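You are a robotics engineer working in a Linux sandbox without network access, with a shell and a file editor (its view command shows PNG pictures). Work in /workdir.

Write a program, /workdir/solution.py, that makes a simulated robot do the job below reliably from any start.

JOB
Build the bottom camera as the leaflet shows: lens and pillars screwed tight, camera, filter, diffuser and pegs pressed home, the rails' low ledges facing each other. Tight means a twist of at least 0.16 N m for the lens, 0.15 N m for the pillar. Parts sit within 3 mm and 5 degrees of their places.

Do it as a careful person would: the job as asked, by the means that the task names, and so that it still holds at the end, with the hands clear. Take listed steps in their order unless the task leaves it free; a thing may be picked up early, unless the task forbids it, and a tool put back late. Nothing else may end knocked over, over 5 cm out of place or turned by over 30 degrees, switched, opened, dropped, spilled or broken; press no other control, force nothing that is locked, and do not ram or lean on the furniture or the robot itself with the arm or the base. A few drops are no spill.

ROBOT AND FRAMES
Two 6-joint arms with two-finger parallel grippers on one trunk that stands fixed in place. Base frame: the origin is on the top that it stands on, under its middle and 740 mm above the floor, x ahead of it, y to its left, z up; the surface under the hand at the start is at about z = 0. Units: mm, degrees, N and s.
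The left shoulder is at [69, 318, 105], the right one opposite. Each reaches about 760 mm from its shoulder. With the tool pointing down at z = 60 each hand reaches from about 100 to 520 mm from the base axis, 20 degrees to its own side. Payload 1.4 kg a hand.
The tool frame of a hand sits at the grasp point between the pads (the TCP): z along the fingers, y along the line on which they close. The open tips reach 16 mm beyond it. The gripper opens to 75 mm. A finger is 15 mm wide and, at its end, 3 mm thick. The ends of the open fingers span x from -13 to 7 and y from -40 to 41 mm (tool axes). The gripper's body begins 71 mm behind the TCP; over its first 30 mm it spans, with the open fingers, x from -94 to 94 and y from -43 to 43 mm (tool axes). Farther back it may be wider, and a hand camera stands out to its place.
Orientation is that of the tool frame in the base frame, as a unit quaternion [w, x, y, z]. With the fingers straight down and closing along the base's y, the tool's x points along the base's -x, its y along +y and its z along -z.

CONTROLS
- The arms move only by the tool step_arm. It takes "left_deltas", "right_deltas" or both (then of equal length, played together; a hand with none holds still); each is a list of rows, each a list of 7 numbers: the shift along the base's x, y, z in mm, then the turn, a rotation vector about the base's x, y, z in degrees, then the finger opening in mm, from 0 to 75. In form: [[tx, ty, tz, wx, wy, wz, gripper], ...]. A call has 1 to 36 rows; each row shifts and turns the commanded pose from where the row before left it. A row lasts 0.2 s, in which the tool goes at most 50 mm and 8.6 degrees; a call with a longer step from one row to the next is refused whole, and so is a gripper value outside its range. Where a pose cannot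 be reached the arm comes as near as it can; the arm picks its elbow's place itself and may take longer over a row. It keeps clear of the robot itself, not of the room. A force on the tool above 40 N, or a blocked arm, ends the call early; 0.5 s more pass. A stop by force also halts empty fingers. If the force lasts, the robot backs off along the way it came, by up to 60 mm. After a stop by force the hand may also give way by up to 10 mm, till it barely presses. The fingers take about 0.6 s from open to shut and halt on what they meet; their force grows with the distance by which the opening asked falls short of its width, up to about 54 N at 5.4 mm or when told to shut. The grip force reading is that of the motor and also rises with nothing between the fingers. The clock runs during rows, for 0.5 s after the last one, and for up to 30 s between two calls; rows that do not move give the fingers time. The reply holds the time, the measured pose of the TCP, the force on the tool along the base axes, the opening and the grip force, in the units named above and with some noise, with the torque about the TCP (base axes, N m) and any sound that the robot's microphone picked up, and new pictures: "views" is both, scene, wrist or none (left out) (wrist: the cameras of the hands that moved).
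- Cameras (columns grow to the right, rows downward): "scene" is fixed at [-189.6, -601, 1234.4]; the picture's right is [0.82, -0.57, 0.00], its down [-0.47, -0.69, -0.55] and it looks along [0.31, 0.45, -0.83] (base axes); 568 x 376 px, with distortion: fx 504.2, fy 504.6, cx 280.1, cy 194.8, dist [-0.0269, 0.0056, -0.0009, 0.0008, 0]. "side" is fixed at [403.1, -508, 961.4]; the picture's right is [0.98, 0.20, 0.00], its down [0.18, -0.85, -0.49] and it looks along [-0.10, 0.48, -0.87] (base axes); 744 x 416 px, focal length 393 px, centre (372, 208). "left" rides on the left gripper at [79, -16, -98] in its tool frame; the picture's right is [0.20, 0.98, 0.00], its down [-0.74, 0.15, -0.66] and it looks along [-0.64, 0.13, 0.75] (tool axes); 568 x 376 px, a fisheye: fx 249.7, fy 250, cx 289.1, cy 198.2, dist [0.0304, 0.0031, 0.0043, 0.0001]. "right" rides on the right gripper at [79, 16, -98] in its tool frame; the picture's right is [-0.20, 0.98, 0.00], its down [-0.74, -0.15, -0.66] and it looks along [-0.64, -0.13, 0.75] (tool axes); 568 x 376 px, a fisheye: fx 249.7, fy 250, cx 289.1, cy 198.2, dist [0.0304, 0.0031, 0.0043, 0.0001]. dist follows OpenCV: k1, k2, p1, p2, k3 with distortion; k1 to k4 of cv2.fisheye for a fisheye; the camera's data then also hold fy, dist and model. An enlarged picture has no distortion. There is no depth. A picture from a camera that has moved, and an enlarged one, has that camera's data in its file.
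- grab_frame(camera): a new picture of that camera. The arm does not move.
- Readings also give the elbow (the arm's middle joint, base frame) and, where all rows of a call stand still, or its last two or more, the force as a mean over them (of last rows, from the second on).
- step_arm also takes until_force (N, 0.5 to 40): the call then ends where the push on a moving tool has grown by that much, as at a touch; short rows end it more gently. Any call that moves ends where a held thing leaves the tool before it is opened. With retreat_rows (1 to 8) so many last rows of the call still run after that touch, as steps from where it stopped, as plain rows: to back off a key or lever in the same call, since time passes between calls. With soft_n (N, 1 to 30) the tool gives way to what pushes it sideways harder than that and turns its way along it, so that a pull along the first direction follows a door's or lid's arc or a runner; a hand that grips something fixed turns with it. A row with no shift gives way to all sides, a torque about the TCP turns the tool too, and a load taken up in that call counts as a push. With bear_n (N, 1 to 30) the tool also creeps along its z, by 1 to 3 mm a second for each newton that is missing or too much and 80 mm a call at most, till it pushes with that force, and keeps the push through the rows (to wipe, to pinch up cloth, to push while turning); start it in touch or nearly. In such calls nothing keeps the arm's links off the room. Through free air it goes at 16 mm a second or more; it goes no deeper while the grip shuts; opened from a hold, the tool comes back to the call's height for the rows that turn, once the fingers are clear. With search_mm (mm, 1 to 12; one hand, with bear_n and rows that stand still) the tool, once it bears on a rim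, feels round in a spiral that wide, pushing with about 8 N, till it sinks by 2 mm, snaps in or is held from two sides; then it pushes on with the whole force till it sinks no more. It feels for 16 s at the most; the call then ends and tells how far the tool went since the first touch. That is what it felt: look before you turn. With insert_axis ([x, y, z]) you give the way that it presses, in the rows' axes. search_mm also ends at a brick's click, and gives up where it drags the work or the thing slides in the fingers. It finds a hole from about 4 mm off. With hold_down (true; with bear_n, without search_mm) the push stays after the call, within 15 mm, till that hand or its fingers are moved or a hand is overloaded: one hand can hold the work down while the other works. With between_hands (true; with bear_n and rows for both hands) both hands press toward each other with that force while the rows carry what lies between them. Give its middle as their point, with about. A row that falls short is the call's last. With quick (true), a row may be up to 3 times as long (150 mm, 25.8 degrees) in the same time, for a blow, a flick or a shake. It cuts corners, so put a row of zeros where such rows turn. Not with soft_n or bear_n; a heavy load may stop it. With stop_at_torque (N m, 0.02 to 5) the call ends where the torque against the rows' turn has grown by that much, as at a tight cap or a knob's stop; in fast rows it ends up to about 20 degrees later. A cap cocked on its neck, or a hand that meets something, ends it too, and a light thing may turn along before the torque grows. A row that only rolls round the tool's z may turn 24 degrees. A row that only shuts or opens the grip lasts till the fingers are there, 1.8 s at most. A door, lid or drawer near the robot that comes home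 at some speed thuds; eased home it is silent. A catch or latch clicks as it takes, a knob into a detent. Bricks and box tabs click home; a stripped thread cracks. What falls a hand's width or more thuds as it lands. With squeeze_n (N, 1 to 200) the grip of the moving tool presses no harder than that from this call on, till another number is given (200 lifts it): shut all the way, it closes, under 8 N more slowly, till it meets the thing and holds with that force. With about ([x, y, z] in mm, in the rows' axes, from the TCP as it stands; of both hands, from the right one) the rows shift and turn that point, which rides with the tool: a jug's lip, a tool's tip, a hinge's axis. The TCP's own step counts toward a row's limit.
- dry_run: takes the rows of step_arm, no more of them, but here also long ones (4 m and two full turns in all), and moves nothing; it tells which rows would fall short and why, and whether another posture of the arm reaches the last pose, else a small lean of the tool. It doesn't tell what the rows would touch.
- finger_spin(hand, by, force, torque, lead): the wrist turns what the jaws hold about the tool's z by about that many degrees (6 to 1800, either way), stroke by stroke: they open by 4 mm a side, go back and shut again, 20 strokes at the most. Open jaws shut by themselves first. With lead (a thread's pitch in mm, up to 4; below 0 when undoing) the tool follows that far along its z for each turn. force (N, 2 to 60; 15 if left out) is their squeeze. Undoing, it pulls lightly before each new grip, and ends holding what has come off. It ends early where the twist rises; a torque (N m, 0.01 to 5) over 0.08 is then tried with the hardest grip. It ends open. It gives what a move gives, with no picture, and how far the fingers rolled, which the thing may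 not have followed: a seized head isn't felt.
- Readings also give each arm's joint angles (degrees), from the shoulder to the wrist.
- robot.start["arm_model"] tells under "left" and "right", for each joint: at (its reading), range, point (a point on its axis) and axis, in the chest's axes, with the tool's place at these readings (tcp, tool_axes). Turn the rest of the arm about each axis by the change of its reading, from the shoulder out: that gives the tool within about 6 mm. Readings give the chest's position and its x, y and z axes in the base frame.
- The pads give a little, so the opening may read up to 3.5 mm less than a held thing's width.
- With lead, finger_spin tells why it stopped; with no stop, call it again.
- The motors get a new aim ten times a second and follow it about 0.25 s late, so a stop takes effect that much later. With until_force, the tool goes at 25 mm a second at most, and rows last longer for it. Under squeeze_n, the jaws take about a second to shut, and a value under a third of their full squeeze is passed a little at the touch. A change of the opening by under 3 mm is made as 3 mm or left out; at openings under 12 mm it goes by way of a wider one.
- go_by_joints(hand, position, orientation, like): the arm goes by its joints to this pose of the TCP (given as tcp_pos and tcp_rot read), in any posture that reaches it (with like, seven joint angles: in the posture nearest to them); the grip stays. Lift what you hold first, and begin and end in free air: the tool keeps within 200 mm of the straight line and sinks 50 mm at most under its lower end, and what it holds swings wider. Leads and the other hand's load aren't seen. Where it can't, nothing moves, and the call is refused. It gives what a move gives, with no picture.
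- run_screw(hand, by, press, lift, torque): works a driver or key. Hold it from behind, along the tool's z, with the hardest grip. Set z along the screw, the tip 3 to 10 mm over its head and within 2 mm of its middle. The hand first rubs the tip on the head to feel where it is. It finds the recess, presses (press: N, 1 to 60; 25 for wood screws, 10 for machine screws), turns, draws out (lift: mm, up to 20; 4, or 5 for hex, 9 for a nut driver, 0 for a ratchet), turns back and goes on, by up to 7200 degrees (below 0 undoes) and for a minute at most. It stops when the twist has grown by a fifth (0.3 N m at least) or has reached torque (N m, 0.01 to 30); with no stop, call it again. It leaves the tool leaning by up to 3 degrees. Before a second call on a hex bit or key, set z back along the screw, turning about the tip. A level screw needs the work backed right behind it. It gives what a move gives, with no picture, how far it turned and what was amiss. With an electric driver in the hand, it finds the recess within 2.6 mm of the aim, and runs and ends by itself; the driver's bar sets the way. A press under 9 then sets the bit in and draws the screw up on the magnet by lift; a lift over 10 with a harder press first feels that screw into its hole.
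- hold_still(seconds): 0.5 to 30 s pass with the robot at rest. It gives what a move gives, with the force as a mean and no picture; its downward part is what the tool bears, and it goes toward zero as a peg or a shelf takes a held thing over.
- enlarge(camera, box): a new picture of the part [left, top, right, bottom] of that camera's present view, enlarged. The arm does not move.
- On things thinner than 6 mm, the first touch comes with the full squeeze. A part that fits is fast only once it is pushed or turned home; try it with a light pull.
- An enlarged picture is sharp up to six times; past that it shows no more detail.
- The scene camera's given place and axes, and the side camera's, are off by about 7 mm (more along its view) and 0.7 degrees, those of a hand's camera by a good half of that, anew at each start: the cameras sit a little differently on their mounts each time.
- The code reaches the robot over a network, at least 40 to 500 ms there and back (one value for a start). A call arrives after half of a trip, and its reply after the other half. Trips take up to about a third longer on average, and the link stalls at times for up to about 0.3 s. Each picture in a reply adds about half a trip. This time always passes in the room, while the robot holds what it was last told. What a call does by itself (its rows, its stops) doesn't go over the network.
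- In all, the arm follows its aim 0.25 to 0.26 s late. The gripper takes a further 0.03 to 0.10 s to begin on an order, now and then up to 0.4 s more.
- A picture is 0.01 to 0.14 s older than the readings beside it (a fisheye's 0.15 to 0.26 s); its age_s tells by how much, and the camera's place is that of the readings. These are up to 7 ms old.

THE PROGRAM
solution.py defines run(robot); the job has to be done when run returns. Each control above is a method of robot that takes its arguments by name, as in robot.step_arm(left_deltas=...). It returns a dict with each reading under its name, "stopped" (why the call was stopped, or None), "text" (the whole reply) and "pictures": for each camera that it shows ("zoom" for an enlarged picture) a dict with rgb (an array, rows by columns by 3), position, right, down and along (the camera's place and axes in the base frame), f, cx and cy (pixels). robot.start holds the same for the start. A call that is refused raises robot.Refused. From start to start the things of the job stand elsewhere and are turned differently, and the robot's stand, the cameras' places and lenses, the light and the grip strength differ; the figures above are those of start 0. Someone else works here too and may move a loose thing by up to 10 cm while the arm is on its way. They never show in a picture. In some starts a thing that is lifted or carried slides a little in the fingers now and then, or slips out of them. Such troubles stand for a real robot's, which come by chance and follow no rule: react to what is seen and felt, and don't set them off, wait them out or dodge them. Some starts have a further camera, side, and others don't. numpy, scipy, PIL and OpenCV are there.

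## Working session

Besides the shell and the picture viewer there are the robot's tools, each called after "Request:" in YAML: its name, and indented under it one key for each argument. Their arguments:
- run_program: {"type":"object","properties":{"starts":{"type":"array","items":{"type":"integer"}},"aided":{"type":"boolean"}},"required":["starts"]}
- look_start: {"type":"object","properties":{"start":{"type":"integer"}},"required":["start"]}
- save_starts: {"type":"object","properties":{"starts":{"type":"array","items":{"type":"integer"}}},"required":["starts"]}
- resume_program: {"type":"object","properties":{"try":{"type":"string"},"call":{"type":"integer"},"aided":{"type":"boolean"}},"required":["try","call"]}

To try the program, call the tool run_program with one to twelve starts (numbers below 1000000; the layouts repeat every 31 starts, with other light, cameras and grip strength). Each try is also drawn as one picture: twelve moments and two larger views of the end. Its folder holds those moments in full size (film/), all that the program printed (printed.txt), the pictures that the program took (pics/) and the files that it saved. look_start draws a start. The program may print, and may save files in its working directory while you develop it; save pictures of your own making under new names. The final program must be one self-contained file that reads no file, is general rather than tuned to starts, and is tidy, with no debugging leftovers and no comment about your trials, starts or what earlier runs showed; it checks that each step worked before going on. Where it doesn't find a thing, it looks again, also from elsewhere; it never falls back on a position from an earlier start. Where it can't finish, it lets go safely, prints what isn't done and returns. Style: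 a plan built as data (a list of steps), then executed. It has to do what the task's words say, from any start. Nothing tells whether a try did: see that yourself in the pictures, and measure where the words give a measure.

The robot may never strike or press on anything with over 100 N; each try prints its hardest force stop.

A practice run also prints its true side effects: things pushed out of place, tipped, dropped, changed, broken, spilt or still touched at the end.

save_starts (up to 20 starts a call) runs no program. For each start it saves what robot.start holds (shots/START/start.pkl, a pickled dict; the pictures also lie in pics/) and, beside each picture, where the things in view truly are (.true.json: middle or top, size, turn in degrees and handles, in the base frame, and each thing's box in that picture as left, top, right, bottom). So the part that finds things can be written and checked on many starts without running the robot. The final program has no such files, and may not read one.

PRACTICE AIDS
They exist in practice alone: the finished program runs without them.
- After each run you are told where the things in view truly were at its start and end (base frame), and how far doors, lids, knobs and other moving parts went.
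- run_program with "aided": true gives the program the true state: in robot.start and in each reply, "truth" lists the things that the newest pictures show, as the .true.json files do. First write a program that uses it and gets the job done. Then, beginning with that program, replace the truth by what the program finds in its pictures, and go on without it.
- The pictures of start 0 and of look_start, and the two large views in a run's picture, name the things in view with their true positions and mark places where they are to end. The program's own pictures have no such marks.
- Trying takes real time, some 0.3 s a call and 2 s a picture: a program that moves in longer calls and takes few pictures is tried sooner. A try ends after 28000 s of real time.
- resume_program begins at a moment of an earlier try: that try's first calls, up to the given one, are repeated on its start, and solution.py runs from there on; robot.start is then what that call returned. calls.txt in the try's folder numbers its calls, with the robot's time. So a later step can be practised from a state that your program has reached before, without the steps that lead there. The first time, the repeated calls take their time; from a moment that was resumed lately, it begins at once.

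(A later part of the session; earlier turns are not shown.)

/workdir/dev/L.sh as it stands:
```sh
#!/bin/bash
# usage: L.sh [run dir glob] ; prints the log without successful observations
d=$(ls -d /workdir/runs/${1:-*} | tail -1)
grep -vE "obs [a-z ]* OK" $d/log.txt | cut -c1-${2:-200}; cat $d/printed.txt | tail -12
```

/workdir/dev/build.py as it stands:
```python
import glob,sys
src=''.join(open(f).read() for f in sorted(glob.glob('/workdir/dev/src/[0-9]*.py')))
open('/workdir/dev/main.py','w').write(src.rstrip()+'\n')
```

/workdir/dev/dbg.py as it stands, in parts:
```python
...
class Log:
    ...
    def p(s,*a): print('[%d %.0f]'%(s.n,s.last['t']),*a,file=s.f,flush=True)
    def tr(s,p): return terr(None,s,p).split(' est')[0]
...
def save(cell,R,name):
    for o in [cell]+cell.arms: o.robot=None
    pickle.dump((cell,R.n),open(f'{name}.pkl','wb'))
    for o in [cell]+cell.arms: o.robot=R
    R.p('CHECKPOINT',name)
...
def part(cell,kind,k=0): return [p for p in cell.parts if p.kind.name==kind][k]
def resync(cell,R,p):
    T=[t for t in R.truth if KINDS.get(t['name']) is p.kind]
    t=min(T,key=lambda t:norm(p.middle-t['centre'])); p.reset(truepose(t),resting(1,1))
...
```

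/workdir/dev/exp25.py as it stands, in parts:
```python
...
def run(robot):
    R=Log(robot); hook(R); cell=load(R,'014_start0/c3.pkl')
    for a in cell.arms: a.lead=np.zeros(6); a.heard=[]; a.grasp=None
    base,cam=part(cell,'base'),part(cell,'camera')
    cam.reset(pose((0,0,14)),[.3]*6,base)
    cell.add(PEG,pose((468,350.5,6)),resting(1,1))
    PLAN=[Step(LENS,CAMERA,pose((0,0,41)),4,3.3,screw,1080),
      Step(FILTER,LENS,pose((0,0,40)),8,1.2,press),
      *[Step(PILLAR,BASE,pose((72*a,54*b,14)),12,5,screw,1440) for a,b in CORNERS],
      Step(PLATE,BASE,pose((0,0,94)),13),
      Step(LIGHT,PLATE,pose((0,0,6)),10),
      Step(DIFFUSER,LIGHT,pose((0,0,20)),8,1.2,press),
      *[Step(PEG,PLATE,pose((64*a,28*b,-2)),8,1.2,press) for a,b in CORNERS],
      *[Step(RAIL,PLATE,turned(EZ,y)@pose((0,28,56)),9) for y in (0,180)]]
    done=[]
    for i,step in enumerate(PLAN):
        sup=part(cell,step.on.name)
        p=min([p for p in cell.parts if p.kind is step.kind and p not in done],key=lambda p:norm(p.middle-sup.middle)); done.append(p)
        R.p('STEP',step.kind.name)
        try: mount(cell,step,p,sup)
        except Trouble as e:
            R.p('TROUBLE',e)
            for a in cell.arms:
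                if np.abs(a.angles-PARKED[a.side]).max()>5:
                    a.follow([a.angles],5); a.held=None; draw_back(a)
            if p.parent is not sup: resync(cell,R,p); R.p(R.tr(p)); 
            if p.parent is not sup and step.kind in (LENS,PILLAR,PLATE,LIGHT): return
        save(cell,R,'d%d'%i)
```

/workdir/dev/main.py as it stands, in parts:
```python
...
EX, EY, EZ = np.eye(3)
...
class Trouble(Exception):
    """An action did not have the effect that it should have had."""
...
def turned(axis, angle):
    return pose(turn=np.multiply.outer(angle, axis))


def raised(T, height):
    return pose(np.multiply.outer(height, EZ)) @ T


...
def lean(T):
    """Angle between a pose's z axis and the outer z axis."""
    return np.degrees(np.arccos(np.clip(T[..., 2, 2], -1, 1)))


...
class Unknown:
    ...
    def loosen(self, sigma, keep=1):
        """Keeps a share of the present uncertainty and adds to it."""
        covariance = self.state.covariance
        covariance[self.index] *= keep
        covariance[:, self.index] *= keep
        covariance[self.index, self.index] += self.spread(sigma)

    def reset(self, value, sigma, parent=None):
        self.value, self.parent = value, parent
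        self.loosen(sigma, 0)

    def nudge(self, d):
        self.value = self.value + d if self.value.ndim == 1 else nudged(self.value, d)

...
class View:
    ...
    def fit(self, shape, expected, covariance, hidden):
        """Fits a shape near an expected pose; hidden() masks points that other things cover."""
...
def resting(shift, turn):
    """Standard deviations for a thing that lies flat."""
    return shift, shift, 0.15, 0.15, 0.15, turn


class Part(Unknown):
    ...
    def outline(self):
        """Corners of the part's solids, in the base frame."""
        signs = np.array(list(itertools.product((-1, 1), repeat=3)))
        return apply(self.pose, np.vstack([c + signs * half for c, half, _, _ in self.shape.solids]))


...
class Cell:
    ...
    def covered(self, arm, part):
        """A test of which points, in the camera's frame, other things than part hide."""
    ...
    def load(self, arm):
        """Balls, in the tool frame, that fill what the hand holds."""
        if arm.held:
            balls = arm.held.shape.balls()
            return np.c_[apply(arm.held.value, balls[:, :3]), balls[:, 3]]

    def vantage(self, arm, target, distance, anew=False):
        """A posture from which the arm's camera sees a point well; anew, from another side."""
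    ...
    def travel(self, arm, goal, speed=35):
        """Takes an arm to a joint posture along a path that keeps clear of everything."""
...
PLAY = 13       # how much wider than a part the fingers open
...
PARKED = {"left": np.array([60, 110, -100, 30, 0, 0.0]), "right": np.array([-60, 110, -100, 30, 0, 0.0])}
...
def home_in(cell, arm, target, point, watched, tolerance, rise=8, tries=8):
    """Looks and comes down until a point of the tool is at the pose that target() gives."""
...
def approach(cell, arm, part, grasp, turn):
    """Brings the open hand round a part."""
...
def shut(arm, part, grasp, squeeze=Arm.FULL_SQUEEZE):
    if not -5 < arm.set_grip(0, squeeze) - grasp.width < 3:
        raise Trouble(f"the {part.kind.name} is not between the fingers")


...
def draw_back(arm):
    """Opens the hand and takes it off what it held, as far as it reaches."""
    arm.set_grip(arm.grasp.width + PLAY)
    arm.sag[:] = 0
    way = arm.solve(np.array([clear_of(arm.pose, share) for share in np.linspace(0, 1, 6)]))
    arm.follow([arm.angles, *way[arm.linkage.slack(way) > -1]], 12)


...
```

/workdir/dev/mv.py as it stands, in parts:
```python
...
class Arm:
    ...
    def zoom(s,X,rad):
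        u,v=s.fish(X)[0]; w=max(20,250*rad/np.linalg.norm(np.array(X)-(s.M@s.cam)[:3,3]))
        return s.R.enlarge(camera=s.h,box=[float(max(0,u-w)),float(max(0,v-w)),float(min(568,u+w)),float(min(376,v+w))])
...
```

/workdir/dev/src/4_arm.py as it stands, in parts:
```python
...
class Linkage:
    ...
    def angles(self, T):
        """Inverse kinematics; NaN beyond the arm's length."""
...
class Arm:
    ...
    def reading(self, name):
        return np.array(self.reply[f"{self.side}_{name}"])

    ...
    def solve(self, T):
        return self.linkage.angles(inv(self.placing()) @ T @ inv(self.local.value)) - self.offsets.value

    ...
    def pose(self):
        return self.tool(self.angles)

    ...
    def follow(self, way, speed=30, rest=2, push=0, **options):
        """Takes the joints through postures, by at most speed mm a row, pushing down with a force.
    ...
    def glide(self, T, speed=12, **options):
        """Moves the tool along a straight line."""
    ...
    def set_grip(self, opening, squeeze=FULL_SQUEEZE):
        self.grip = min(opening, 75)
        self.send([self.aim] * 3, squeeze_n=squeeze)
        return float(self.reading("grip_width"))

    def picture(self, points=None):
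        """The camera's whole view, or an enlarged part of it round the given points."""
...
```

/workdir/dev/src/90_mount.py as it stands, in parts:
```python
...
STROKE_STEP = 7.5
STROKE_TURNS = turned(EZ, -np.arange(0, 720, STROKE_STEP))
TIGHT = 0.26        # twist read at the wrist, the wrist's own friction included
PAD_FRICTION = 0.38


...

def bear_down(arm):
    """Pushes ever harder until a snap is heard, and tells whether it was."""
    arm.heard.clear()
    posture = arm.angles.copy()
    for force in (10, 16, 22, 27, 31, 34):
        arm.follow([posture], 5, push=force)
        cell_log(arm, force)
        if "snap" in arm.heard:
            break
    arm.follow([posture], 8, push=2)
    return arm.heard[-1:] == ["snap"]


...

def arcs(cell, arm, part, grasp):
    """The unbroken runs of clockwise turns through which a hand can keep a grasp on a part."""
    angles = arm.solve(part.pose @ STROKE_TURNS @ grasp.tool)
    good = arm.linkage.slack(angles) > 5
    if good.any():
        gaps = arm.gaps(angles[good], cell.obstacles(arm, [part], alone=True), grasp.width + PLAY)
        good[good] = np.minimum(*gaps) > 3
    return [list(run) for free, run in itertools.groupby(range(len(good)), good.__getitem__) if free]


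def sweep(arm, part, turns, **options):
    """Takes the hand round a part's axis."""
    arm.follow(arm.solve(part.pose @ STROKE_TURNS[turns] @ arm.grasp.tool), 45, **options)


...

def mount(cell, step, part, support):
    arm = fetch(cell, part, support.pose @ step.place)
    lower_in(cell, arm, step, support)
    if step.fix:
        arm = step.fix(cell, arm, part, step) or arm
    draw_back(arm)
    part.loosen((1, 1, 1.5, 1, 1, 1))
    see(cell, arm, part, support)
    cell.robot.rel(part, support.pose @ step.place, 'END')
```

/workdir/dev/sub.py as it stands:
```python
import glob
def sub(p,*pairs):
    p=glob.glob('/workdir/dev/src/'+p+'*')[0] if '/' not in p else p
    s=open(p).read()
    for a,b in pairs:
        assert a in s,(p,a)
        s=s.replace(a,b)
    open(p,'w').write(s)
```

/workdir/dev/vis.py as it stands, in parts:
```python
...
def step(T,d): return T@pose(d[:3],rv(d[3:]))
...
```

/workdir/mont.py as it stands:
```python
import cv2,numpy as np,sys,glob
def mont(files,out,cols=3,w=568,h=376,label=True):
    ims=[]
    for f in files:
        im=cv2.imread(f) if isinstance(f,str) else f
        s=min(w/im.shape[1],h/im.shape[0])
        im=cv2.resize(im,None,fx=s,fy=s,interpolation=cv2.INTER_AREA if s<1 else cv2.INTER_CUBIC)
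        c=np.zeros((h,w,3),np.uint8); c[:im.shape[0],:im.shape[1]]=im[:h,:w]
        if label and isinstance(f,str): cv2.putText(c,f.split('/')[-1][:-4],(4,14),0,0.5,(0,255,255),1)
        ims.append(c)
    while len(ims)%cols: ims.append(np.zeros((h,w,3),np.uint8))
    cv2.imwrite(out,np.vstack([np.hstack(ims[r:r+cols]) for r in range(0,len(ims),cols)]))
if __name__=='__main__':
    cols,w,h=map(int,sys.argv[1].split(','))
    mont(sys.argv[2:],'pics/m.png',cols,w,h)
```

```bash
cd /workdir/dev; python - <<'E'
from sub import sub
s=open('src/90_mount.py').read()
a=s.index('def bear_down('); b=s.index('def arcs(')
s=s[:a]+'''def ease_open(arm):
    """Lets go of a fixed part without ever pulling at it; a light pull undoes a press fit."""
    arm.follow([arm.angles], 8, rest=0, push=3)
    arm.set_grip(arm.grasp.width + PLAY)


def bear_down(arm):
    """Pushes ever harder until a snap is heard, lets go, and tells whether it was."""
    arm.heard.clear()
    for force in (10, 16, 22, 27, 31, 34):
        arm.follow([arm.angles] if force == 10 else [posture], 5, push=force) if 0 else None
    posture = arm.angles.copy()
    for force in (10, 16, 22, 27, 31, 34):
        arm.follow([posture], 5, push=force)
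        arm.robot.p('   PUSH', force, arm.reading('force'), arm.pose[:3, 3], arm.heard)
        if "snap" in arm.heard:
            break
    ease_open(arm)
    return arm.heard[-1:] == ["snap"]


def press(cell, arm, part, step):
    if not bear_down(arm):
        raise Trouble(f"the {part.kind.name} doesn't snap home")
    part.nudge(np.r_[-step.seat * EZ, 0, 0, 0])


'''.replace('''    for force in (10, 16, 22, 27, 31, 34):
        arm.follow([arm.angles] if force == 10 else [posture], 5, push=force) if 0 else None
''','')+s[b:]
a=s.index('def sweep('); b=s.index('def mount(')
s=s[:a]+'''def sweep(arm, part, start, end, **options):
    """Takes the hand round a part's axis, from one of the STROKE_TURNS to another."""
    turns = STROKE_TURNS[np.linspace(start, end, abs(end - start) + 1).round().astype(int)]
    arm.follow(arm.solve(part.pose @ turns @ arm.grasp.tool), 45, **options)


def screw(cell, arm, part, step):
    """Turns a part home, stroke by stroke, with a grip that slips once it is tight."""
    ease_open(arm)
    choices = [(hand, grasp, arc) for hand in cell.arms for grasp in part.kind.grasps if grasp.mounts
               for arc in arcs(cell, hand, part, grasp)]
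    if not choices:
        raise Trouble(f"the {part.kind.name} can't be turned")
    hand, grasp, arc = max(choices, key=lambda choice: len(choice[2]) - 5 * choice[1].cost
                           + 4 * (choice[0] is arm) + 3 * (choice[1] is arm.grasp))
    first, middle, squeeze, to_go = arc[0], arc[len(arc) // 2], step.squeeze, step.thread
    if hand is arm and grasp is arm.grasp:
        at = arc[norm(arm.solve(part.pose @ STROKE_TURNS[arc] @ grasp.tool) - arm.angles, axis=1).argmin()]
    else:
        draw_back(arm)
        hand.heard, arm, at = arm.heard, hand, middle
        approach(cell, arm, part, grasp, STROKE_TURNS[at])
    while to_go > -400:
        sweep(arm, part, at, first, rest=1)
        home_in(cell, arm, lambda: part.pose @ STROKE_TURNS[first] @ grasp.tool, 8 * EZ,
                [part, part.parent], 1.5, rise=5, tries=3)
        if arm.heard[-1:] == ["pop"]:
            shut(arm, part, grasp)
            bear_down(arm)
        cell.robot.p('   ', to_go, cell.robot.tr(part), cell.robot.tr(part.parent))
        at = min(arc[-1], first + int(max(to_go, 0) / STROKE_STEP) + 6)
        shut(arm, part, grasp, squeeze)
        sweep(arm, part, first, at, rest=3, push=9)
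        felt = arm.reading("wrist_torque")[2]
        arm.robot.p('   STROKE', at - first, felt, arm.reading('force'), arm.heard[-2:])
        ease_open(arm)
        to_go -= (at - first) * STROKE_STEP
        part.value[2, 3] = step.place[2, 3] + step.seat * max(0, to_go / step.thread)
        part.loosen((0, 0, 0.5, 0, 0, 0))
        if to_go < 0:
            if felt > TIGHT and arm.heard[-1:] != ["pop"]:
                sweep(arm, part, at, middle)
                return arm
            squeeze *= 1.1
    raise Trouble(f"the {part.kind.name} doesn't get tight")


'''+s[b:]
s=s.replace("PAD_FRICTION = 0.38\n","").replace("the end\n","the end\n    squeeze: float = 0  # a grip that slips at twice the twist that counts as tight\n")
open('src/90_mount.py','w').write(s)
E
python build.py; cd ..; cp dev/exp25.py solution.py; python - <<'E'
s=open('solution.py').read()
s=s.replace('screw,1080','screw,1440,21').replace('screw,1440)','screw,1440,32)')
s=s[:s.index("        try: mount")]+'''        for attempt in range(3):
          try: mount(cell,step,p,sup); break
          except Trouble as e:
            R.p('TROUBLE',e)
            for a in cell.arms:
                if np.abs(a.angles-PARKED[a.side]).max()>5:
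                    if a.held and a.reading('grip_width')>5: a.glide(raised(a.pose,20)); continue
                    a.held=None; a.follow([a.angles],5); draw_back(a); a.picture()
            if p.parent is sup: break
            if not any(a.held for a in cell.arms):
                R.grab_frame(camera='scene'); R.p(R.tr(p)); resync(cell,R,p)
                if lean(p.pose)>45: 
                  old=p.pose.copy(); a=cell.arms[0]; cell.travel(a,cell.vantage(a,p.middle,200)); best=None; v=a.picture(p.outline())
                  for y in (0,90,180,270):
                    T=pose(p.middle)@turned(EZ,y)@pose(-p.middle)@old
                    f=v.fit(p.shape,inv(a.camera_place.pose)@T,np.diag([3,3,3,3,3,3.])**2,cell.covered(a,p))
                    if f and (best is None or f.quality>best[0]): best=(f.quality,T)
                  p.reset(best[1],resting(2,3))
        else: return
        save(cell,R,'d%d'%i)
'''
open('solution.py','w').write(s)
E
```

```text
(no output)
```

Request:
resume_program:
  try: "014_start0"
  call: 116
  aided: true

```text
start 0: the program crashed; ended at 1656 s after 786 calls; force stops 0; side effects: bc pillar is still touched; bc filter is still touched; picture: runs/027_start0/film.png
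truly, at the start (base frame, mm): camera base middle [321.0, 129.0, 13.0], turned -90.0 degrees; carrier plate middle [341.0, -121.0, 22.0], turned -67.0 degrees; ring light middle [210.0, -368.0, 14.0], turned 118.0 degrees; board rail middle [193.0, 178.0, 8.0], turned -90.0 degrees; board rail middle [459.0, 91.0, 8.0], turned -78.0 degrees; camera middle [274.0, 295.0, 23.0], turned 29.0 degrees; lens middle [226.0, 567.0, 17.0], turned 123.0 degrees; lens filter middle [264.0, 483.0, 6.0], turned 12.0 degrees; pillar middle [265.0, 375.0, 13.0], turned 160.0 degrees; pillar middle [360.0, 367.0, 13.0], turned 99.0 degrees; pillar middle [73.0, 484.0, 13.0], turned -133.0 degrees; pillar middle [442.0, 599.0, 13.0], turned 156.0 degrees; diffuser ring middle [559.0, -111.0, 8.0], turned -87.0 degrees; brass peg middle [447.0, 499.0, 40.0], turned -82.0 degrees; brass peg middle [454.0, 450.0, 40.0], turned -82.0 degrees; brass peg middle [461.0, 400.0, 40.0], turned -82.0 degrees
truly, at the end (base frame, mm): camera base middle [324.0, 212.0, 25.0], turned -140.0 degrees; carrier plate middle [341.0, -121.0, 22.0], turned -67.0 degrees; ring light middle [210.0, -368.0, 14.0], turned 118.0 degrees; board rail middle [193.0, 178.0, 8.0], turned -90.0 degrees; board rail middle [459.0, 91.0, 8.0], turned -78.0 degrees; camera middle [327.0, 212.0, 49.0], turned -50.0 degrees; lens middle [333.0, 211.0, 91.0], turned -163.0 degrees; lens filter middle [335.0, 211.0, 113.0], turned -111.0 degrees; pillar middle [241.0, 207.0, 84.0], turned 172.0 degrees; pillar middle [309.0, 124.0, 75.0], turned 80.0 degrees; pillar middle [283.0, 383.0, 13.0], turned 96.0 degrees; pillar middle [442.0, 599.0, 13.0], turned 156.0 degrees; diffuser ring middle [559.0, -111.0, 8.0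], turned -87.0 degrees; brass peg middle [447.0, 499.0, 40.0], turned -82.0 degrees; brass peg middle [454.0, 450.0, 40.0], turned -82.0 degrees; brass peg middle [461.0, 400.0, 40.0], turned -82.0 degrees
Traceback (most recent call last):
  File "solution.py", line 23, in run
    try: mount(cell,step,p,sup); break
         ~~~~~^^^^^^^^^^^^^^^^^
  File "/workdir/dev/main.py", line 1392, in mount
    lower_in(cell, arm, step, support)
    ~~~~~~~~^^^^^^^^^^^^^^^^^^^^^^^^^^
  File "/workdir/dev/main.py", line 1292, in lower_in
    home_in(cell, arm, lambda: target(step.free + 6, aside), point, watched, 0.7)
    ~~~~~~~^^^^^^^^^^^^^^^^^^^^^^^^^^^^^^^^^^^^^^^^^^^^^^^^^^^^^^^^^^^^^^^^^^^^^^
  File "/workdir/dev/main.py", line 1192, in home_in
    arm.come_down(target(), point, rise, 0.5 if attempt else 0.8)
    ~~~~~~~~~~~~~^^^^^^^^^^^^^^^^^^^^^^^^^^^^^^^^^^^^^^^^^^^^^^^^
  File "/workdir/dev/main.py", line 799, in come_down
    raise Trouble("the place is out of reach")
main.Trouble: the place is out of reach

During handling of the above exception, another exception occurred:

Traceback (most recent call last):
  File "solution.py", line 28, in run
    if a.held and a.reading('grip_width')>5: a.glide(raised(a.pose,20)); continue
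                                             ~~~~~~~^^^^^^^^^^^^^^^^^^^
  File "/workdir/dev/main.py", line 784, in glide
    raise Trouble("a straight move is out of reach")
main.Trouble: a straight move is out of reach
```

```bash
cd /workdir; dev/L.sh 027* 150 | grep -vE "obs |miss|ST gripped|CHECK|STROKE 2[0-9] 0\.[01]|STROKE 3[0-9] 0\.[01]|base \[321, 129, 13\] yaw -90|camera \[321, 1[23]., 37" | sed -E 's/ +/ /g'
```

```text
[116 183] STEP lens
[116 183] ROUTE lens [('left', 18, array([216., -30., 17., -93., 50., 93.])), ('left', 8, array([ 157., 428., 0., -0., -0., -154.])), ('lef
[178 297] REL hover [ 0.06 0.72 9.65 0.02 0.13 -0.39] lens [321, 130, 89] yaw -112 tilt 1 z [64, 113]
[179 298] TEXT step_arm heard: pop
[181 300] REL down [ 0.46 -0.02 3.23 -0.15 -1.07 -0.24] lens [321, 129, 82] yaw -112 tilt 0 z [58, 106]
[183 303] TEXT step_arm heard: snap
[224 407] TEXT step_arm heard: pop
[236 429] PUSH 10 [ 3. -0.3 9.6] [320.65 129.89 91.19] []
[237 430] PUSH 16 [-1.6 1.4 11.2] [320.56 130.07 91.12] []
[238 432] PUSH 22 [-0.3 0.6 16.3] [320.27 130.67 90.26] []
[239 434] PUSH 27 [-0.1 1.6 21.1] [319.7 131.11 87.66] []
[240 435] PUSH 31 [-0.3 -1.3 22.4] [319.08 133.79 84.57] []
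[241 437] PUSH 34 [ 1. 0.2 27.3] [318.05 132.71 84.23] []
[249 461] 277.5 lens [321, 129, 81] yaw 169 tilt 0 z [57, 105] camera [321, 129, 38] yaw 0 tilt 0 z [15, 60]
[256 482] 45.0 lens [321, 129, 81] yaw -63 tilt 0 z [57, 105] camera [321, 129, 38] yaw 0 tilt 0 z [15, 60]
[258 489] STROKE 12 0.28 [-1.8 0.4 6.5] []
[264 497] REL END [ 0.72 0.01 0.95 -0.15 -1.42 44.6 ] lens [321, 129, 81] yaw -113 tilt 0 z [57, 105]
[264 497] STEP filter
[264 497] ROUTE filter [('left', 3, array([320., 129., 96., -1., -1., -45.]))] 3.6
[282 529] REL hover [ 0.03 0.16 13.46 -0.07 0. -0.04] filter [322, 129, 114] yaw -61 tilt 2 z [108, 121]
[285 534] REL down [-0.78 0.28 2.61 -0.01 -0.17 0.17] filter [321, 129, 104] yaw -61 tilt 2 z [97, 110]
[286 537] PUSH 10 [-1.5 0.5 13.4] [316.42 133.84 114.84] []
[287 539] TEXT step_arm heard: snap
[287 539] PUSH 16 [-1.5 -0.5 17. ] [316.05 134.59 112.25] ['snap']
[292 546] REL END [-0.09 -0.03 0.14 0.26 0.19 0. ] filter [321, 129, 101] yaw -61 tilt 0 z [95, 107]
[292 546] STEP pillar
[292 546] ROUTE pillar [('left', 13, array([399., 298., 0., 0., 0., -1.])), ('left', 3, array([375., 57., 14., 0., -0., -90.]))] 9.9
[308 575] TEXT step_arm stopped in row 6 (left hand): the held thing left the tool; the commanded pose is now the measured one
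[308 575] TROUBLE the arm was stopped: stopped in row 6 (left hand): the held thing left the tool; the commanded pose is now the measured one
[313 580] pillar [359, 369, 13] yaw -172 tilt 90 z [-1, 27]
[315 582] ROUTE pillar [('left', 13, array([ 123., -120., 0., -0., -0., -130.])), ('left', 3, array([375., 57., 14., 0., -0., -90.]))] 10.
[358 652] REL hover [-0.26 0.16 17.46 -0.06 0.05 -0.01] pillar [375, 58, 77] yaw 129 tilt 0 z [30, 124]
[361 658] REL down [-0.81 -0.23 5.69 -0.01 1.15 0.17] pillar [375, 57, 66] yaw 130 tilt 0 z [19, 112]
[430 834] STROKE 9 0.46 [-3. 2.6 1.5] ['snap']
[436 842] REL END [ 1.26 0.41 0.92 -0.54 -0.29 14.99] pillar [375, 57, 61] yaw 130 tilt 0 z [14, 107]
[436 842] STEP pillar
[436 842] ROUTE pillar [('left', 11, array([170., -41., 0., 0., 0., 16.])), ('left', 1, array([267., 57., 14., 0., -0., -90.]))] 10.0
[485 933] REL hover [ 0.23 0.08 16.93 -0.36 0.01 0.04] pillar [269, 57, 76] yaw 135 tilt 1 z [30, 123]
[488 937] REL down [ 0.82 0.68 12.95 -0.05 -0.37 0.13] pillar [270, 57, 72] yaw 135 tilt 0 z [26, 119]
[502 962] REL hover [-0.75 0.36 17.82 0.09 0.1 0.12] pillar [269, 58, 77] yaw 135 tilt 1 z [30, 124]
[505 966] REL down [ 0.65 0.97 13.2 0.03 -0.45 0.02] pillar [269, 58, 72] yaw 135 tilt 0 z [26, 119]
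[509 972] REL hover [ 1.7 -0.05 18.05 -0.18 -0. 0.16] pillar [270, 56, 77] yaw 136 tilt 1 z [30, 124]
[512 977] REL down [ 1.94 0.06 13.24 0.07 -0.12 0.06] pillar [270, 56, 72] yaw 135 tilt 1 z [26, 119]
[520 990] REL hover [-1.91 0.09 18.93 -0.19 0.1 -0.22] pillar [268, 59, 78] yaw 135 tilt 1 z [31, 125]
[523 994] REL down [-1.18 -1.06 6.83 0.17 -0.66 0.02] pillar [267, 58, 66] yaw 135 tilt 0 z [19, 112]
[588 1165] STROKE 12 0.42 [-2.9 3.4 5.1] ['snap']
[594 1174] REL END [ 0.15 -0.87 0.52 0.41 -0.04 45.01] pillar [267, 58, 61] yaw 135 tilt 0 z [14, 107]
[594 1174] STEP pillar
[594 1174] ROUTE pillar [('left', 12, array([ 248., 270., 0., -0., -0., -117.])), ('left', 1, array([267., 201., 14., 0., -0., -90.]))] 11
[659 1285] REL hover [ 2.21 -0.57 21.71 -2.36 2.43 -2.18] pillar [273, 202, 81] yaw 96 tilt 4 z [33, 128]
[662 1289] REL down [ 3.01 -0.25 13.42 -2.15 1.51 -2.63] pillar [273, 203, 72] yaw 96 tilt 3 z [25, 120]
[680 1315] REL hover [ 3.12 -1.12 23.58 -1.91 1.98 -2.74] pillar [273, 201, 83] yaw 96 tilt 3 z [36, 130]
[683 1319] REL down [ 2.85 -0.71 13.28 -2.11 1.49 -2.78] pillar [273, 202, 72] yaw 96 tilt 3 z [25, 120]
[701 1345] REL hover [ 4.78 -0.77 22.96 -2. 1.92 -2.7 ] pillar [275, 202, 82] yaw 96 tilt 3 z [35, 130]
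[704 1349] REL down [ 4.19 -1.18 13.26 -2.16 1.51 -2.71] pillar [274, 202, 72] yaw 96 tilt 3 z [25, 120]
[722 1376] REL hover [ 2.08 -2.94 23.79 -2.23 1.65 -2.37] pillar [273, 200, 82] yaw 96 tilt 3 z [34, 129]
[725 1380] REL down [ 1.77 -2.29 15.06 -2.24 1.27 -2.56] pillar [272, 201, 73] yaw 96 tilt 3 z [25, 120]
[743 1405] REL hover [ 3.98 0.29 23.64 -2.03 1.64 -2.44] pillar [275, 203, 81] yaw 96 tilt 3 z [34, 129]
[746 1410] REL down [ 2.75 0.43 14.94 -1.86 1.51 -2.2 ] pillar [273, 203, 72] yaw 97 tilt 3 z [25, 120]
[764 1436] REL hover [ 3.16 -3.8 24.39 -2.24 1.58 -2.58] pillar [274, 199, 82] yaw 96 tilt 3 z [34, 129]
[767 1440] REL down [ 3.38 -3.41 15.23 -2.23 1.2 -2.54] pillar [274, 199, 73] yaw 96 tilt 3 z [25, 120]
[785 1465] REL hover [ 5.21 -0.49 24.53 -2.1 1.79 -2.46] pillar [276, 203, 82] yaw 96 tilt 3 z [34, 129]
[788 1469] REL down [ 4.84 0.44 15.11 -1.87 1.49 -2.41] pillar [276, 203, 72] yaw 96 tilt 3 z [25, 120]
[806 1494] REL hover [-0.23 -0.74 25.46 -1.99 1.5 -2.6 ] pillar [270, 202, 83] yaw 96 tilt 3 z [35, 130]
[809 1498] REL down [-2.4 0.57 9.95 -1.59 1.64 -2.46] pillar [268, 203, 67] yaw 96 tilt 3 z [20, 114]
[810 1501] TROUBLE the pillar doesn't go into its seat
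[811 1502] ROUTE pillar [('left', 1, array([267., 201., 14., 0., -0., -90.]))] 0.7
[812 1504] TEXT step_arm stopped in row 4 (left hand): the held thing left the tool; the commanded pose is now the measured one
[812 1504] TROUBLE the arm was stopped: stopped in row 4 (left hand): the held thing left the tool; the commanded pose is now the measured one
[817 1509] pillar [267, 58, 61] yaw 135 tilt 0 z [14, 107]
[817 1509] ROUTE pillar [('left', 1, array([267., 201., 14., 0., -0., -90.]))] 1.2
[845 1556] REL hover [-33.58 -2.74 22.19 -1.01 6.17 0.19] pillar [236, 206, 85] yaw 175 tilt 8 z [38, 133]
[848 1564] REL down [-35.43 -2.52 10.89 -0.23 3.24 0.82] pillar [231, 207, 75] yaw 177 tilt 4 z [28, 123]
[866 1591] REL hover [-29.64 -3.97 23.25 -1.07 5.7 0.33] pillar [239, 204, 87] yaw 178 tilt 8 z [39, 135]
[869 1598] REL down [-33.03 -3.3 14.63 -0.61 4.39 0.61] pillar [235, 206, 79] yaw 180 tilt 5 z [31, 126]
[887 1629] REL hover [-28.24 -4.41 24.56 -1.39 6.52 0.25] pillar [242, 203, 88] yaw 178 tilt 9 z [40, 136]
[890 1636] REL down [-30.96 -2.47 12.83 -0.84 3.6 1.72] pillar [237, 206, 79] yaw 179 tilt 6 z [31, 126]
[902 1655] TROUBLE the place is out of reach

Traceback (most recent call last):
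 File "solution.py", line 28, in run
 if a.held and a.reading('grip_width')>5: a.glide(raised(a.pose,20)); continue
 ~~~~~~~^^^^^^^^^^^^^^^^^^^
 File "/workdir/dev/main.py", line 784, in glide
 raise Trouble("a straight move is out of reach")
main.Trouble: a straight move is out of reach
```

```bash
cd /workdir; awk -F'[][ ]' '$2>=630 && $2<=652' runs/027_start0/log.txt | grep -E "miss|obs (pillar|base)" | cut -c1-130| sed -E 's/ +/ /g'; sed -n '/^64[2-8] /p;/^22[2-6] /p' runs/027_start0/texts.txt | grep -v enlarge | cut -c1-240; python mont.py 4,450,450 runs/027_start0/ov/0485.jpg runs/027_start0/ov/0488.jpg $(ls runs/027_start0/ov/* | awk -F/ '$4>="0638"' | head -1)  runs/027_start0/ov/0659.jpg
```

```text
[630 1243] obs pillar OK q0.62 n108 s1 [ 0.33 0.47 -0.05 0.29 -0.16 -0. ] 0.39s
[630 1243] miss [ 5.36 3.2 27.8 -4.49 1.47 -2.84] sag [0. 0. 0. 0. 0. 0.]
[632 1246] obs pillar OK q0.63 n107 s1 [ 0.34 0.56 0.14 0.06 -0.1 -0.01] 0.34s
[632 1246] miss [ 7.99 3.57 6.71 -4.27 1.71 -2.94] sag [-1.5 1.5 -1.5 1.4 1.5 -1.5]
[634 1249] obs pillar OK q0.64 n107 s1 [-0.1 -0.02 -0.18 0.18 -0.12 0. ] 0.34s
[634 1249] miss [ 7.54 1.76 5.34 -3.28 -0. -2.55] sag [-1.5 1.5 -1.5 1.5 1.5 -1.5]
[636 1252] obs pillar OK q0.68 n107 s1 [ 0.45 0.19 -0.04 0.11 -0.12 -0. ] 0.36s
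[636 1252] miss [ 7.34 0.53 4.82 -3.27 -0.13 -2.69] sag [-1.5 1.5 -1.5 1.49 1.5 -1.5 ]
[638 1255] obs pillar OK q0.67 n107 s2 [ 0.27 0.44 0.07 0.06 -0.11 -0. ] 0.42s
[638 1255] miss [ 6.91 1.13 4.86 -3.27 -0. -2.9 ] sag [-1.5 1.5 -1.5 1.5 1.5 -1.5]
[641 1259] obs pillar OK q0.78 n99 s2 [-0.61 1.07 0.18 0.99 0.12 -0.17] 0.26s
[643 1262] obs pillar OK q0.57 n99 s3 [-0.48 -0.43 0.61 -0.24 0.07 0.07] 0.02s
[643 1262] obs base OK q0.75 n132 s3 [-0.91 -0.07 -1.33 0.37 0.27 -0.16] 0.45s
[643 1262] obs pillar OK q0.79 n60 s5 [ 0.49 -0.16 -0.74 -0.31 0.45 0.04] 0.02s
[643 1262] obs pillar BAD q0.54 n89 s3 [ 0.14 0.28 -0.28 0.02 -0.39 0.02] 0.02s
[643 1262] miss [ 0.29 2.67 18.7 -2.49 3.74 -2.71] sag [0. 0. 0. 0. 0. 0.]
[645 1265] obs pillar OK q0.58 n99 s1 [-0.38 -0.22 0.44 -0.12 0.04 0.02] 0.03s
[645 1265] obs base OK q0.74 n130 s2 [ 0.39 -0.43 0.35 0.15 -0.1 -0.05] 0.03s
[645 1265] obs pillar OK q0.83 n59 s1 [ 0.01 0.19 -0.15 0.03 0.2 0.01] 0.02s
[645 1265] obs pillar BAD q0.51 n87 s2 [ 0.27 0.15 -0.28 -0.06 -0.34 0.02] 0.02s
[645 1265] miss [ 2.95 1.89 6.46 -2.7 3.69 -2.97] sag [-1.5 1.5 -1.5 1.5 1.5 -1.5]
[647 1268] obs pillar OK q0.56 n99 s1 [-0.37 -0.15 0.36 -0.08 0.01 0. ] 0.02s
[647 1268] obs base OK q0.77 n121 s1 [-0.25 0.16 -0.12 0.15 -0.07 -0.07] 0.03s
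[647 1268] obs pillar OK q0.77 n62 s1 [-0.24 0.26 0.17 -0.08 0.16 -0.01] 0.02s
[647 1268] obs pillar BAD q0.47 n94 s3 [ 0.41 0.1 -0.48 0.09 -0.39 0.04] 0.02s
[647 1268] miss [ 3.57 -0.36 5.63 -2.03 1.57 -2.75] sag [-1.5 1.5 -1.5 1.5 1.5 -1.5]
[649 1271] obs pillar OK q0.60 n102 s0 [-1.87 -0.25 1.03 -0.07 0.35 1.04] 0.12s
[649 1271] obs base OK q0.75 n124 s1 [ 0.38 0.03 -0.22 0.19 -0.1 -0.06] 0.03s
[649 1271] obs pillar OK q0.74 n62 s1 [-0.03 0.17 0. -0.09 0.08 0. ] 0.02s
[649 1271] obs pillar BAD q0.43 n94 s2 [ 0.16 0.23 -0.28 0.1 -0.23 0.02] 0.03s
[649 1271] miss [ 3.62 -1.39 5.73 -1.93 1.73 -2.77] sag [-1.5 1.5 -1.5 1.5 1.5 -1.5]
[651 1274] obs pillar OK q0.58 n99 s1 [-0.25 -0.11 0.25 -0.04 -0. 0. ] 0.02s
[651 1274] obs base OK q0.75 n122 s0 [-0.04 -0.02 -0.15 0.17 -0.04 -0.06] 0.03s
[651 1274] obs pillar OK q0.76 n61 s0 [-0.13 0.16 0.1 -0.05 0.08 -0. ] 0.02s
[651 1274] obs pillar BAD q0.49 n93 s3 [ 0.47 0.02 -0.52 0.03 -0.37 0.03] 0.02s
[651 1274] miss [ 3.9 -0.1 4.69 -1.93 1.66 -2.63] sag [-1.5 1.5 -1.5 1.5 1.5 -1.5]
223 step_arm {'left_deltas': (3, [0.0, 0.0, 0.0, 0.0, 0.0, -0.0]), 'squeeze_n': 21} [] ('l', [24.4, 8.7, 0.0, 103.4, 71.8, 91.0, 109.0], [2.4, -1.1, 1.6], [-0.02, 0.05, -0.08], 33.1)
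224 step_arm {'left_deltas': (36, [-14.7, 12.8, -19.1, -24.3, 9.8, -231.0])} ['heard: pop'] ('l', [37.4, 6.5, 0.0, 106.1, 69.9, 88.1, -110.1], [3.3, -3.4, 9.4], [0.1, 0.14, 0.09], 33.2)
225 step_arm {'left_deltas': (2, [8.8, -2.6, 10.4, -1.6, -2.8, 0.3])} [] ('l', [37.0, 6.0, 0.0, 106.4, 69.6, 87.7, -110.4], [1.3, -2.0, 4.2], [0.02, 0.01, 0.04], 33.2)
226 step_arm {'left_deltas': (3, [0.0, 0.0, 0.0, -0.0, 0.0, -0.0]), 'squeeze_n': 200} [] ('l', [37.0, 6.0, 0.0, 106.8, 69.7, 87.2, -110.4], [0.4, -0.9, 1.7], [0.03, -0.02, 0.01], 47.1)
642 step_arm {'left_deltas': (12, [4.8, -63.1, 9.3, 6.8, 5.7, -29.5])} [] ('l', [17.8, 0.9, 0.0, 104.2, 74.3, 89.0, 16.8], [0.7, 0.7, 0.1], [-0.03, -0.02, -0.07], 24.7)
644 step_arm {'left_deltas': (7, [5.7, -2.3, -8.2, -1.0, -2.3, -0.1])} [] ('l', [17.7, 1.4, 0.0, 106.4, 71.3, 88.8, 16.4], [4.4, -0.2, 0.5], [0.0, 0.06, -0.05], 24.7)
646 step_arm {'left_deltas': (7, [-0.8, -2.8, -1.0, 0.6, -2.1, 0.1])} [] ('l', [19.2, -0.5, 0.0, 108.2, 69.5, 90.2, 18.0], [2.6, -0.6, -0.6], [-0.01, 0.03, -0.04], 24.7)
648 step_arm {'left_deltas': (8, [-0.2, 0.2, -0.1, 0.0, -0.0, 0.0])} [] ('l', [19.4, -0.3, 0.0, 108.0, 69.7, 90.3, 18.2], [3.3, -0.3, 0.8], [0.0, 0.03, -0.05], 24.7)
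```

View /workdir/pics/m.png

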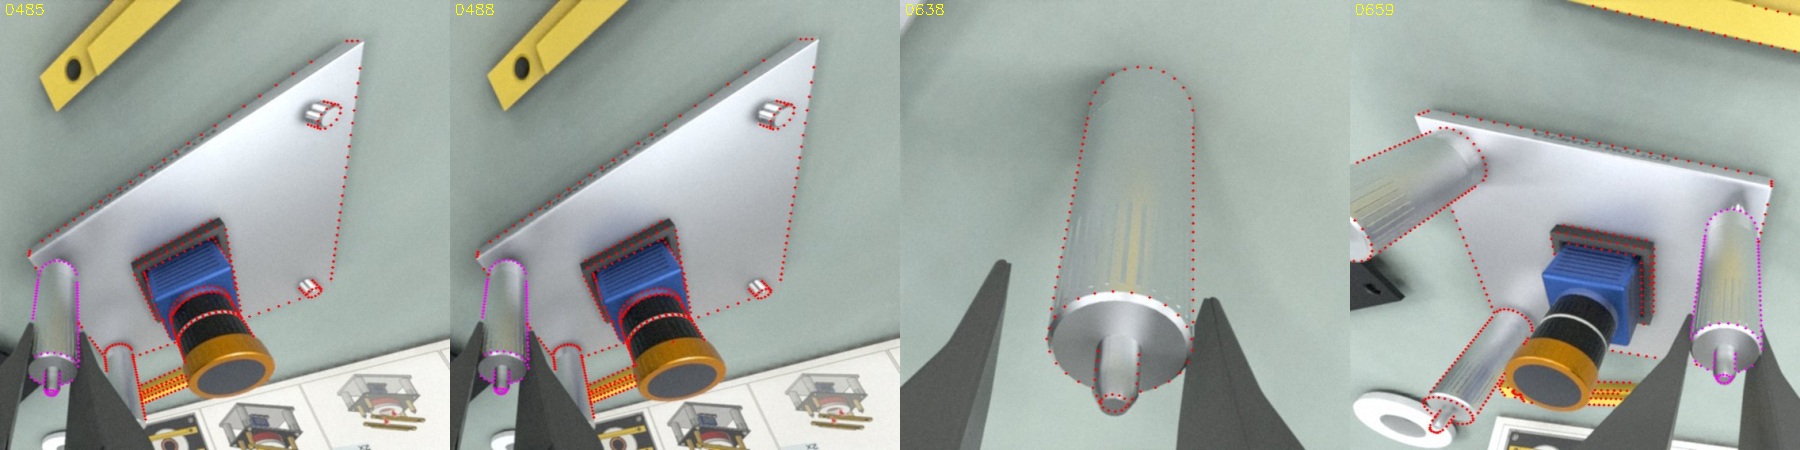

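```bash
cd /workdir; sed -n '/^6[012][0-9] /p' runs/027_start0/texts.txt | grep -v enlarge | cut -c1-215 | sed -E "s/step_arm \{'left_deltas': //"; awk -F'[][ ]' '$2>=596 && $2<=629' runs/027_start0/log.txt | grep -E "miss|TEXT" | cut -c1-130| sed -E 's/ +/ /g'; python - <<'E'
import pickle,numpy as np
s=pickle.load(open('/workdir/shots/0/start.pkl','rb')); print(s['arm_model']['left']['range'])
E
```

```text
601 (8, [4.1, 4.5, -20.4, -0.8, 1.1, 0.5])} [] ('l', [-91.2, -34.0, 0.0, 152.8, 42.8, 68.4, -41.3], [-1.9, 1.3, 1.3], [-0.05, -0.01, -0.08], 39.1)
603 (8, [-0.5, 2.0, -2.6, 1.8, -0.7, -0.6])} [] ('l', [-92.9, -33.3, 0.0, 153.1, 42.2, 66.2, -44.1], [-3.2, 2.0, 2.0], [-0.04, -0.06, -0.01], 39.1)
605 (9, [0.1, 1.1, 0.4, 0.1, -0.0, 0.2])} [] ('l', [-93.6, -33.1, 0.0, 153.0, 42.1, 65.6, -44.7], [-1.7, 1.9, 0.9], [-0.02, -0.06, -0.06], 39.1)
607 (9, [0.1, -0.3, -0.0, -0.3, -0.1, 0.3])} [] ('l', [-93.3, -33.4, 0.0, 153.1, 42.2, 65.9, -43.8], [-2.4, 2.0, 1.5], [-0.06, -0.03, -0.08], 39.1)
609 (3, [0.0, 0.0, 0.0, -0.0, -0.0, -0.0]), 'squeeze_n': 200} [] ('l', [-93.4, -33.4, 0.0, 153.1, 42.0, 65.9, -43.7], [-1.5, 0.3, 2.6], [-0.03, -0.04, -0.04], 24.9)
610 (7, [7.2, 10.1, 40.7, -0.3, 0.4, -3.1])} [] ('l', [-90.2, -31.9, 0.0, 145.0, 50.4, 66.7, -43.9], [-1.4, -1.0, -3.2], [0.09, -0.01, -0.07], 24.9)
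612 (36, [205.9, -48.3, 71.7, -57.6, -18.6, 5.2])} [] ('l', [-58.4, -2.3, 0.0, 122.0, 51.4, 40.4, 20.7], [-0.8, 0.3, -0.4], [0.13, 0.09, -0.03], 24.9)
613 (11, [-46.6, -152.9, -46.1, -55.8, 37.7, 13.8])} [] ('l', [-47.5, -2.7, 0.0, 152.4, 53.7, 32.5, 64.5], [-0.5, 3.9, -2.3], [0.13, -0.03, -0.08], 24.9)
615 (8, [1.4, 3.7, -20.2, 1.6, -1.9, 0.1])} [] ('l', [-47.5, 0.2, 0.0, 154.4, 46.9, 32.8, 65.4], [0.9, -0.7, 0.4], [0.02, 0.16, 0.01], 24.9)
617 (9, [-1.2, -1.4, 0.3, 0.4, 2.1, -0.5])} [] ('l', [-46.8, -0.2, 0.0, 153.9, 48.5, 34.2, 66.1], [1.1, -1.5, 0.9], [0.0, 0.11, -0.01], 24.9)
619 (9, [0.8, 0.4, 0.8, 0.3, -0.3, -0.1])} [] ('l', [-46.5, -0.8, 0.0, 153.4, 48.8, 34.3, 66.7], [1.1, -0.7, 0.1], [0.03, 0.13, -0.06], 24.9)
621 (8, [-5.9, 1.3, -19.1, 3.0, 2.2, -1.5])} [] ('l', [-46.9, 0.6, 0.0, 154.1, 46.5, 34.3, 65.8], [2.3, -1.0, 6.4], [0.57, 0.47, -0.22], 24.9)
622 (3, [0.0, 0.0, 0.0, -0.0, -0.0, -0.0]), 'squeeze_n': 200} [] ('l', [-47.1, 0.7, 0.0, 153.6, 45.9, 33.2, 65.5], [3.2, -0.5, 8.2], [0.64, 0.56, -0.3], 38.4)
623 (11, [2.2, 28.4, 55.6, -1.2, -9.3, 1.9])} [] ('l', [-55.5, 0.3, 0.0, 146.4, 65.2, 31.4, 48.8], [0.0, -0.6, -1.8], [-0.02, -0.05, 0.03], 38.8)
626 (3, [0.0, 0.0, 0.0, 0.0, 0.0, 0.0]), 'squeeze_n': 200} [] ('l', [-55.5, 0.3, 0.0, 146.4, 65.2, 31.4, 48.8], [2.3, -0.8, -2.3], [-0.04, -0.03, 0.02], 38.8)
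627 (36, [5.4, -32.2, 19.4, 111.0, -4.2, -20.9])} [] ('l', [2.0, -9.7, 0.0, 114.8, 73.1, 91.8, 34.0], [-2.2, 0.7, -1.7], [0.07, -0.05, 0.06], 38.8)
629 (8, [2.4, 4.2, -23.7, 1.1, -1.8, 1.2])} [] ('l', [1.4, -9.3, 0.0, 119.1, 67.4, 91.9, 33.4], [2.8, 1.1, 1.2], [-0.03, 0.05, -0.04], 38.8)
[600 1188] miss [ 1.68 -0.88 25.33 -1.92 2.76 -3.56] sag [0. 0. 0. 0. 0. 0.]
[602 1191] miss [ 8.52 2.59 6.11 -2.42 2.01 -2.43] sag [ 1.5 1.5 -1.5 1.18 -1.5 1.47]
[604 1194] miss [ 8.13 4.63 4.66 -1.46 1.01 -3.85] sag [ 1.5 1.5 -1.5 1.5 -1.5 1.14]
[606 1196] miss [ 7.53 5.64 4.84 -1.23 0.64 -3.84] sag [ 1.5 1.5 -1.5 1.5 -1.5 0.63]
[608 1199] miss [ 8.04 5.18 5.3 -1.39 0.49 -3.33] sag [ 1.5 1.5 -1.5 1.5 -1.5 0.46]
[614 1214] miss [ 8.46 -1.22 23.25 -2.16 -4.19 0.98] sag [0. 0. 0. 0. 0. 0.]
[616 1217] miss [10.03 0.85 6.29 -1.01 -4.74 1.26] sag [-0.78 0.9 0.59 -1.5 1.5 -1.5 ]
[618 1220] miss [ 6.59 -1.52 5.54 -1.01 -2.71 0.59] sag [-0.92 1.22 0.76 -1.5 1.5 -1.5 ]
[620 1223] miss [ 8.38 -0.6 7.57 -0.66 -2.92 0.47] sag [-0.87 1.17 0.73 -1.5 1.5 -1.5 ]
[[-148.0, 173.0], [-88.0, 118.0], [0.0, 0.0], [2.0, 175.0], [-88.0, 88.0], [2.0, 178.0], [-118.0, 118.0]]
```

```bash
cd /workdir; sed -n '/^59[0-9] /p;/^600 /p' runs/027_start0/texts.txt | grep -v enlarge | cut -c1-215 | sed -E "s/step_arm \{'left_deltas': //"; awk -F'[][ ]' '$2>=575 && $2<=600' runs/027_start0/log.txt | grep -E "miss|TEXT" | cut -c1-130| sed -E 's/ +/ /g'; sed -n '/^ *4[78][0-9]\b/p' runs/027_start0/calls.txt | head -12 | cut -c1-200; grep -c . runs/027_start0/calls.txt
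```

```text
590 (3, [0.0, 0.0, 0.0, -0.0, -0.0, 0.0]), 'squeeze_n': 200} [] ('l', [44.5, 23.9, 0.0, 87.2, 75.2, 90.8, 25.6], [-2.6, 3.2, -0.7], [-0.02, -0.01, 0.08], 39.1)
591 (7, [3.6, 2.6, 9.0, -1.3, 0.6, -32.4])} [] ('l', [48.2, 23.6, 0.0, 85.4, 75.6, 91.4, -3.2], [-1.7, 2.4, -0.5], [-0.01, -0.01, 0.05], 39.1)
592 (3, [0.0, 0.0, 0.0, 0.0, 0.0, -0.0]), 'squeeze_n': 200} [] ('l', [48.2, 23.6, 0.0, 85.4, 75.6, 91.4, -3.3], [-1.4, 2.2, -0.4], [-0.05, 0.01, 0.06], 39.1)
593 (10, [1.0, -3.5, 41.3, 0.4, 0.2, 0.1])} [] ('l', [48.5, 24.5, 0.0, 74.6, 85.8, 91.5, -3.2], [-3.5, 4.2, -2.1], [-0.01, 0.0, 0.04], 39.1)
595 (3, [0.0, 0.0, 0.0, -0.0, -0.0, -0.0]), 'squeeze_n': 200} [] ('l', [48.5, 24.6, 0.0, 74.5, 85.8, 91.5, -3.2], [-2.3, 4.2, -2.5], [-0.01, 0.0, 0.0], 39.1)
596 (36, [-182.0, 402.8, -57.9, -19.0, -14.6, 93.8])} [] ('l', [-84.3, -27.9, 0.0, 136.3, 58.8, 75.1, -41.0], [1.2, 0.6, 2.5], [-0.07, 0.05, 0.05], 39.1)
597 (4, [-18.3, -27.9, -23.9, 8.1, -7.7, 9.4])} [] ('l', [-95.7, -38.7, 0.0, 145.3, 56.9, 67.4, -45.8], [2.8, 2.4, 2.8], [-0.11, 0.01, 0.06], 39.1)
599 (7, [5.3, 6.8, -17.9, 0.2, -0.1, -0.2])} [] ('l', [-93.5, -36.9, 0.0, 149.2, 50.0, 67.8, -44.6], [-0.6, 1.2, 1.8], [-0.03, 0.08, -0.04], 39.1)
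[579 1137] miss [ 0.52 -0.66 -0.89 0.25 -0.23 -0.68] sag [ 0.39 0.82 0.22 -1.01 0.16 0.88]
[586 1158] miss [ 0.96 -0.52 -0.44 0.33 -0.16 -0.83] sag [ 0.39 0.82 0.22 -1.01 0.16 0.88]
[600 1188] miss [ 1.68 -0.88 25.33 -1.92 2.76 -3.56] sag [0. 0. 0. 0. 0. 0.]
470 907.9 s enlarge
471 910.4 s step_arm
472 910.5 s enlarge
473 913.3 s step_arm
474 913.5 s enlarge
475 915.5 s step_arm
476 917.4 s step_arm
477 917.5 s enlarge
478 921.7 s step_arm
479 921.9 s enlarge
480 925.5 s step_arm
481 925.7 s enlarge
902
```

```bash
cd /workdir; ls runs/027_start0/pics | sed -n '200,203p'; ls runs/027_start0/*.pkl; python - <<'E'
import cv2,glob
fs=sorted(glob.glob('runs/027_start0/pics/*zoom.png')); print(len(fs),fs[0],fs[-1])
E
grep -E "obs pillar" runs/027_start0/log.txt | awk -F'[][ ]' '$2>=335 && $2<=345' | cut -c1-100; python mont.py 3,568,568 $(ls runs/027_start0/ov/* | awk -F/ '$4>="0300"' | head -1) $(ls runs/027_start0/ov/* | awk -F/ '$4>="0345"' | head -1) $(ls runs/027_start0/ov/* | awk -F/ '$4>="0349"' | head -1)
```

```text
484_zoom.png
492_zoom.json
492_zoom.png
496_zoom.json
runs/027_start0/d0.pkl
runs/027_start0/d1.pkl
runs/027_start0/d2.pkl
runs/027_start0/d3.pkl
293 runs/027_start0/pics/147_zoom.png runs/027_start0/pics/970_zoom.png
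[338 622]      obs pillar OK  q0.76 n92 s2 [ 2.47  0.92 -0.05 -0.02  0.13  0.02] 0.18s
[341 628]      obs pillar OK  q0.50 n106 s2 [-0.37  0.37  1.16 -0.56  0.03  0.08] 0.26s
[343 631]      obs pillar OK  q0.48 n106 s0 [-0.47  0.7   0.21 -0.12  0.09 -0.02] 0.43s
[345 634]      obs pillar OK  q0.48 n106 s1 [ 0.31 -3.53 -0.34  0.29 -0.17  0.07] 0.41s
```

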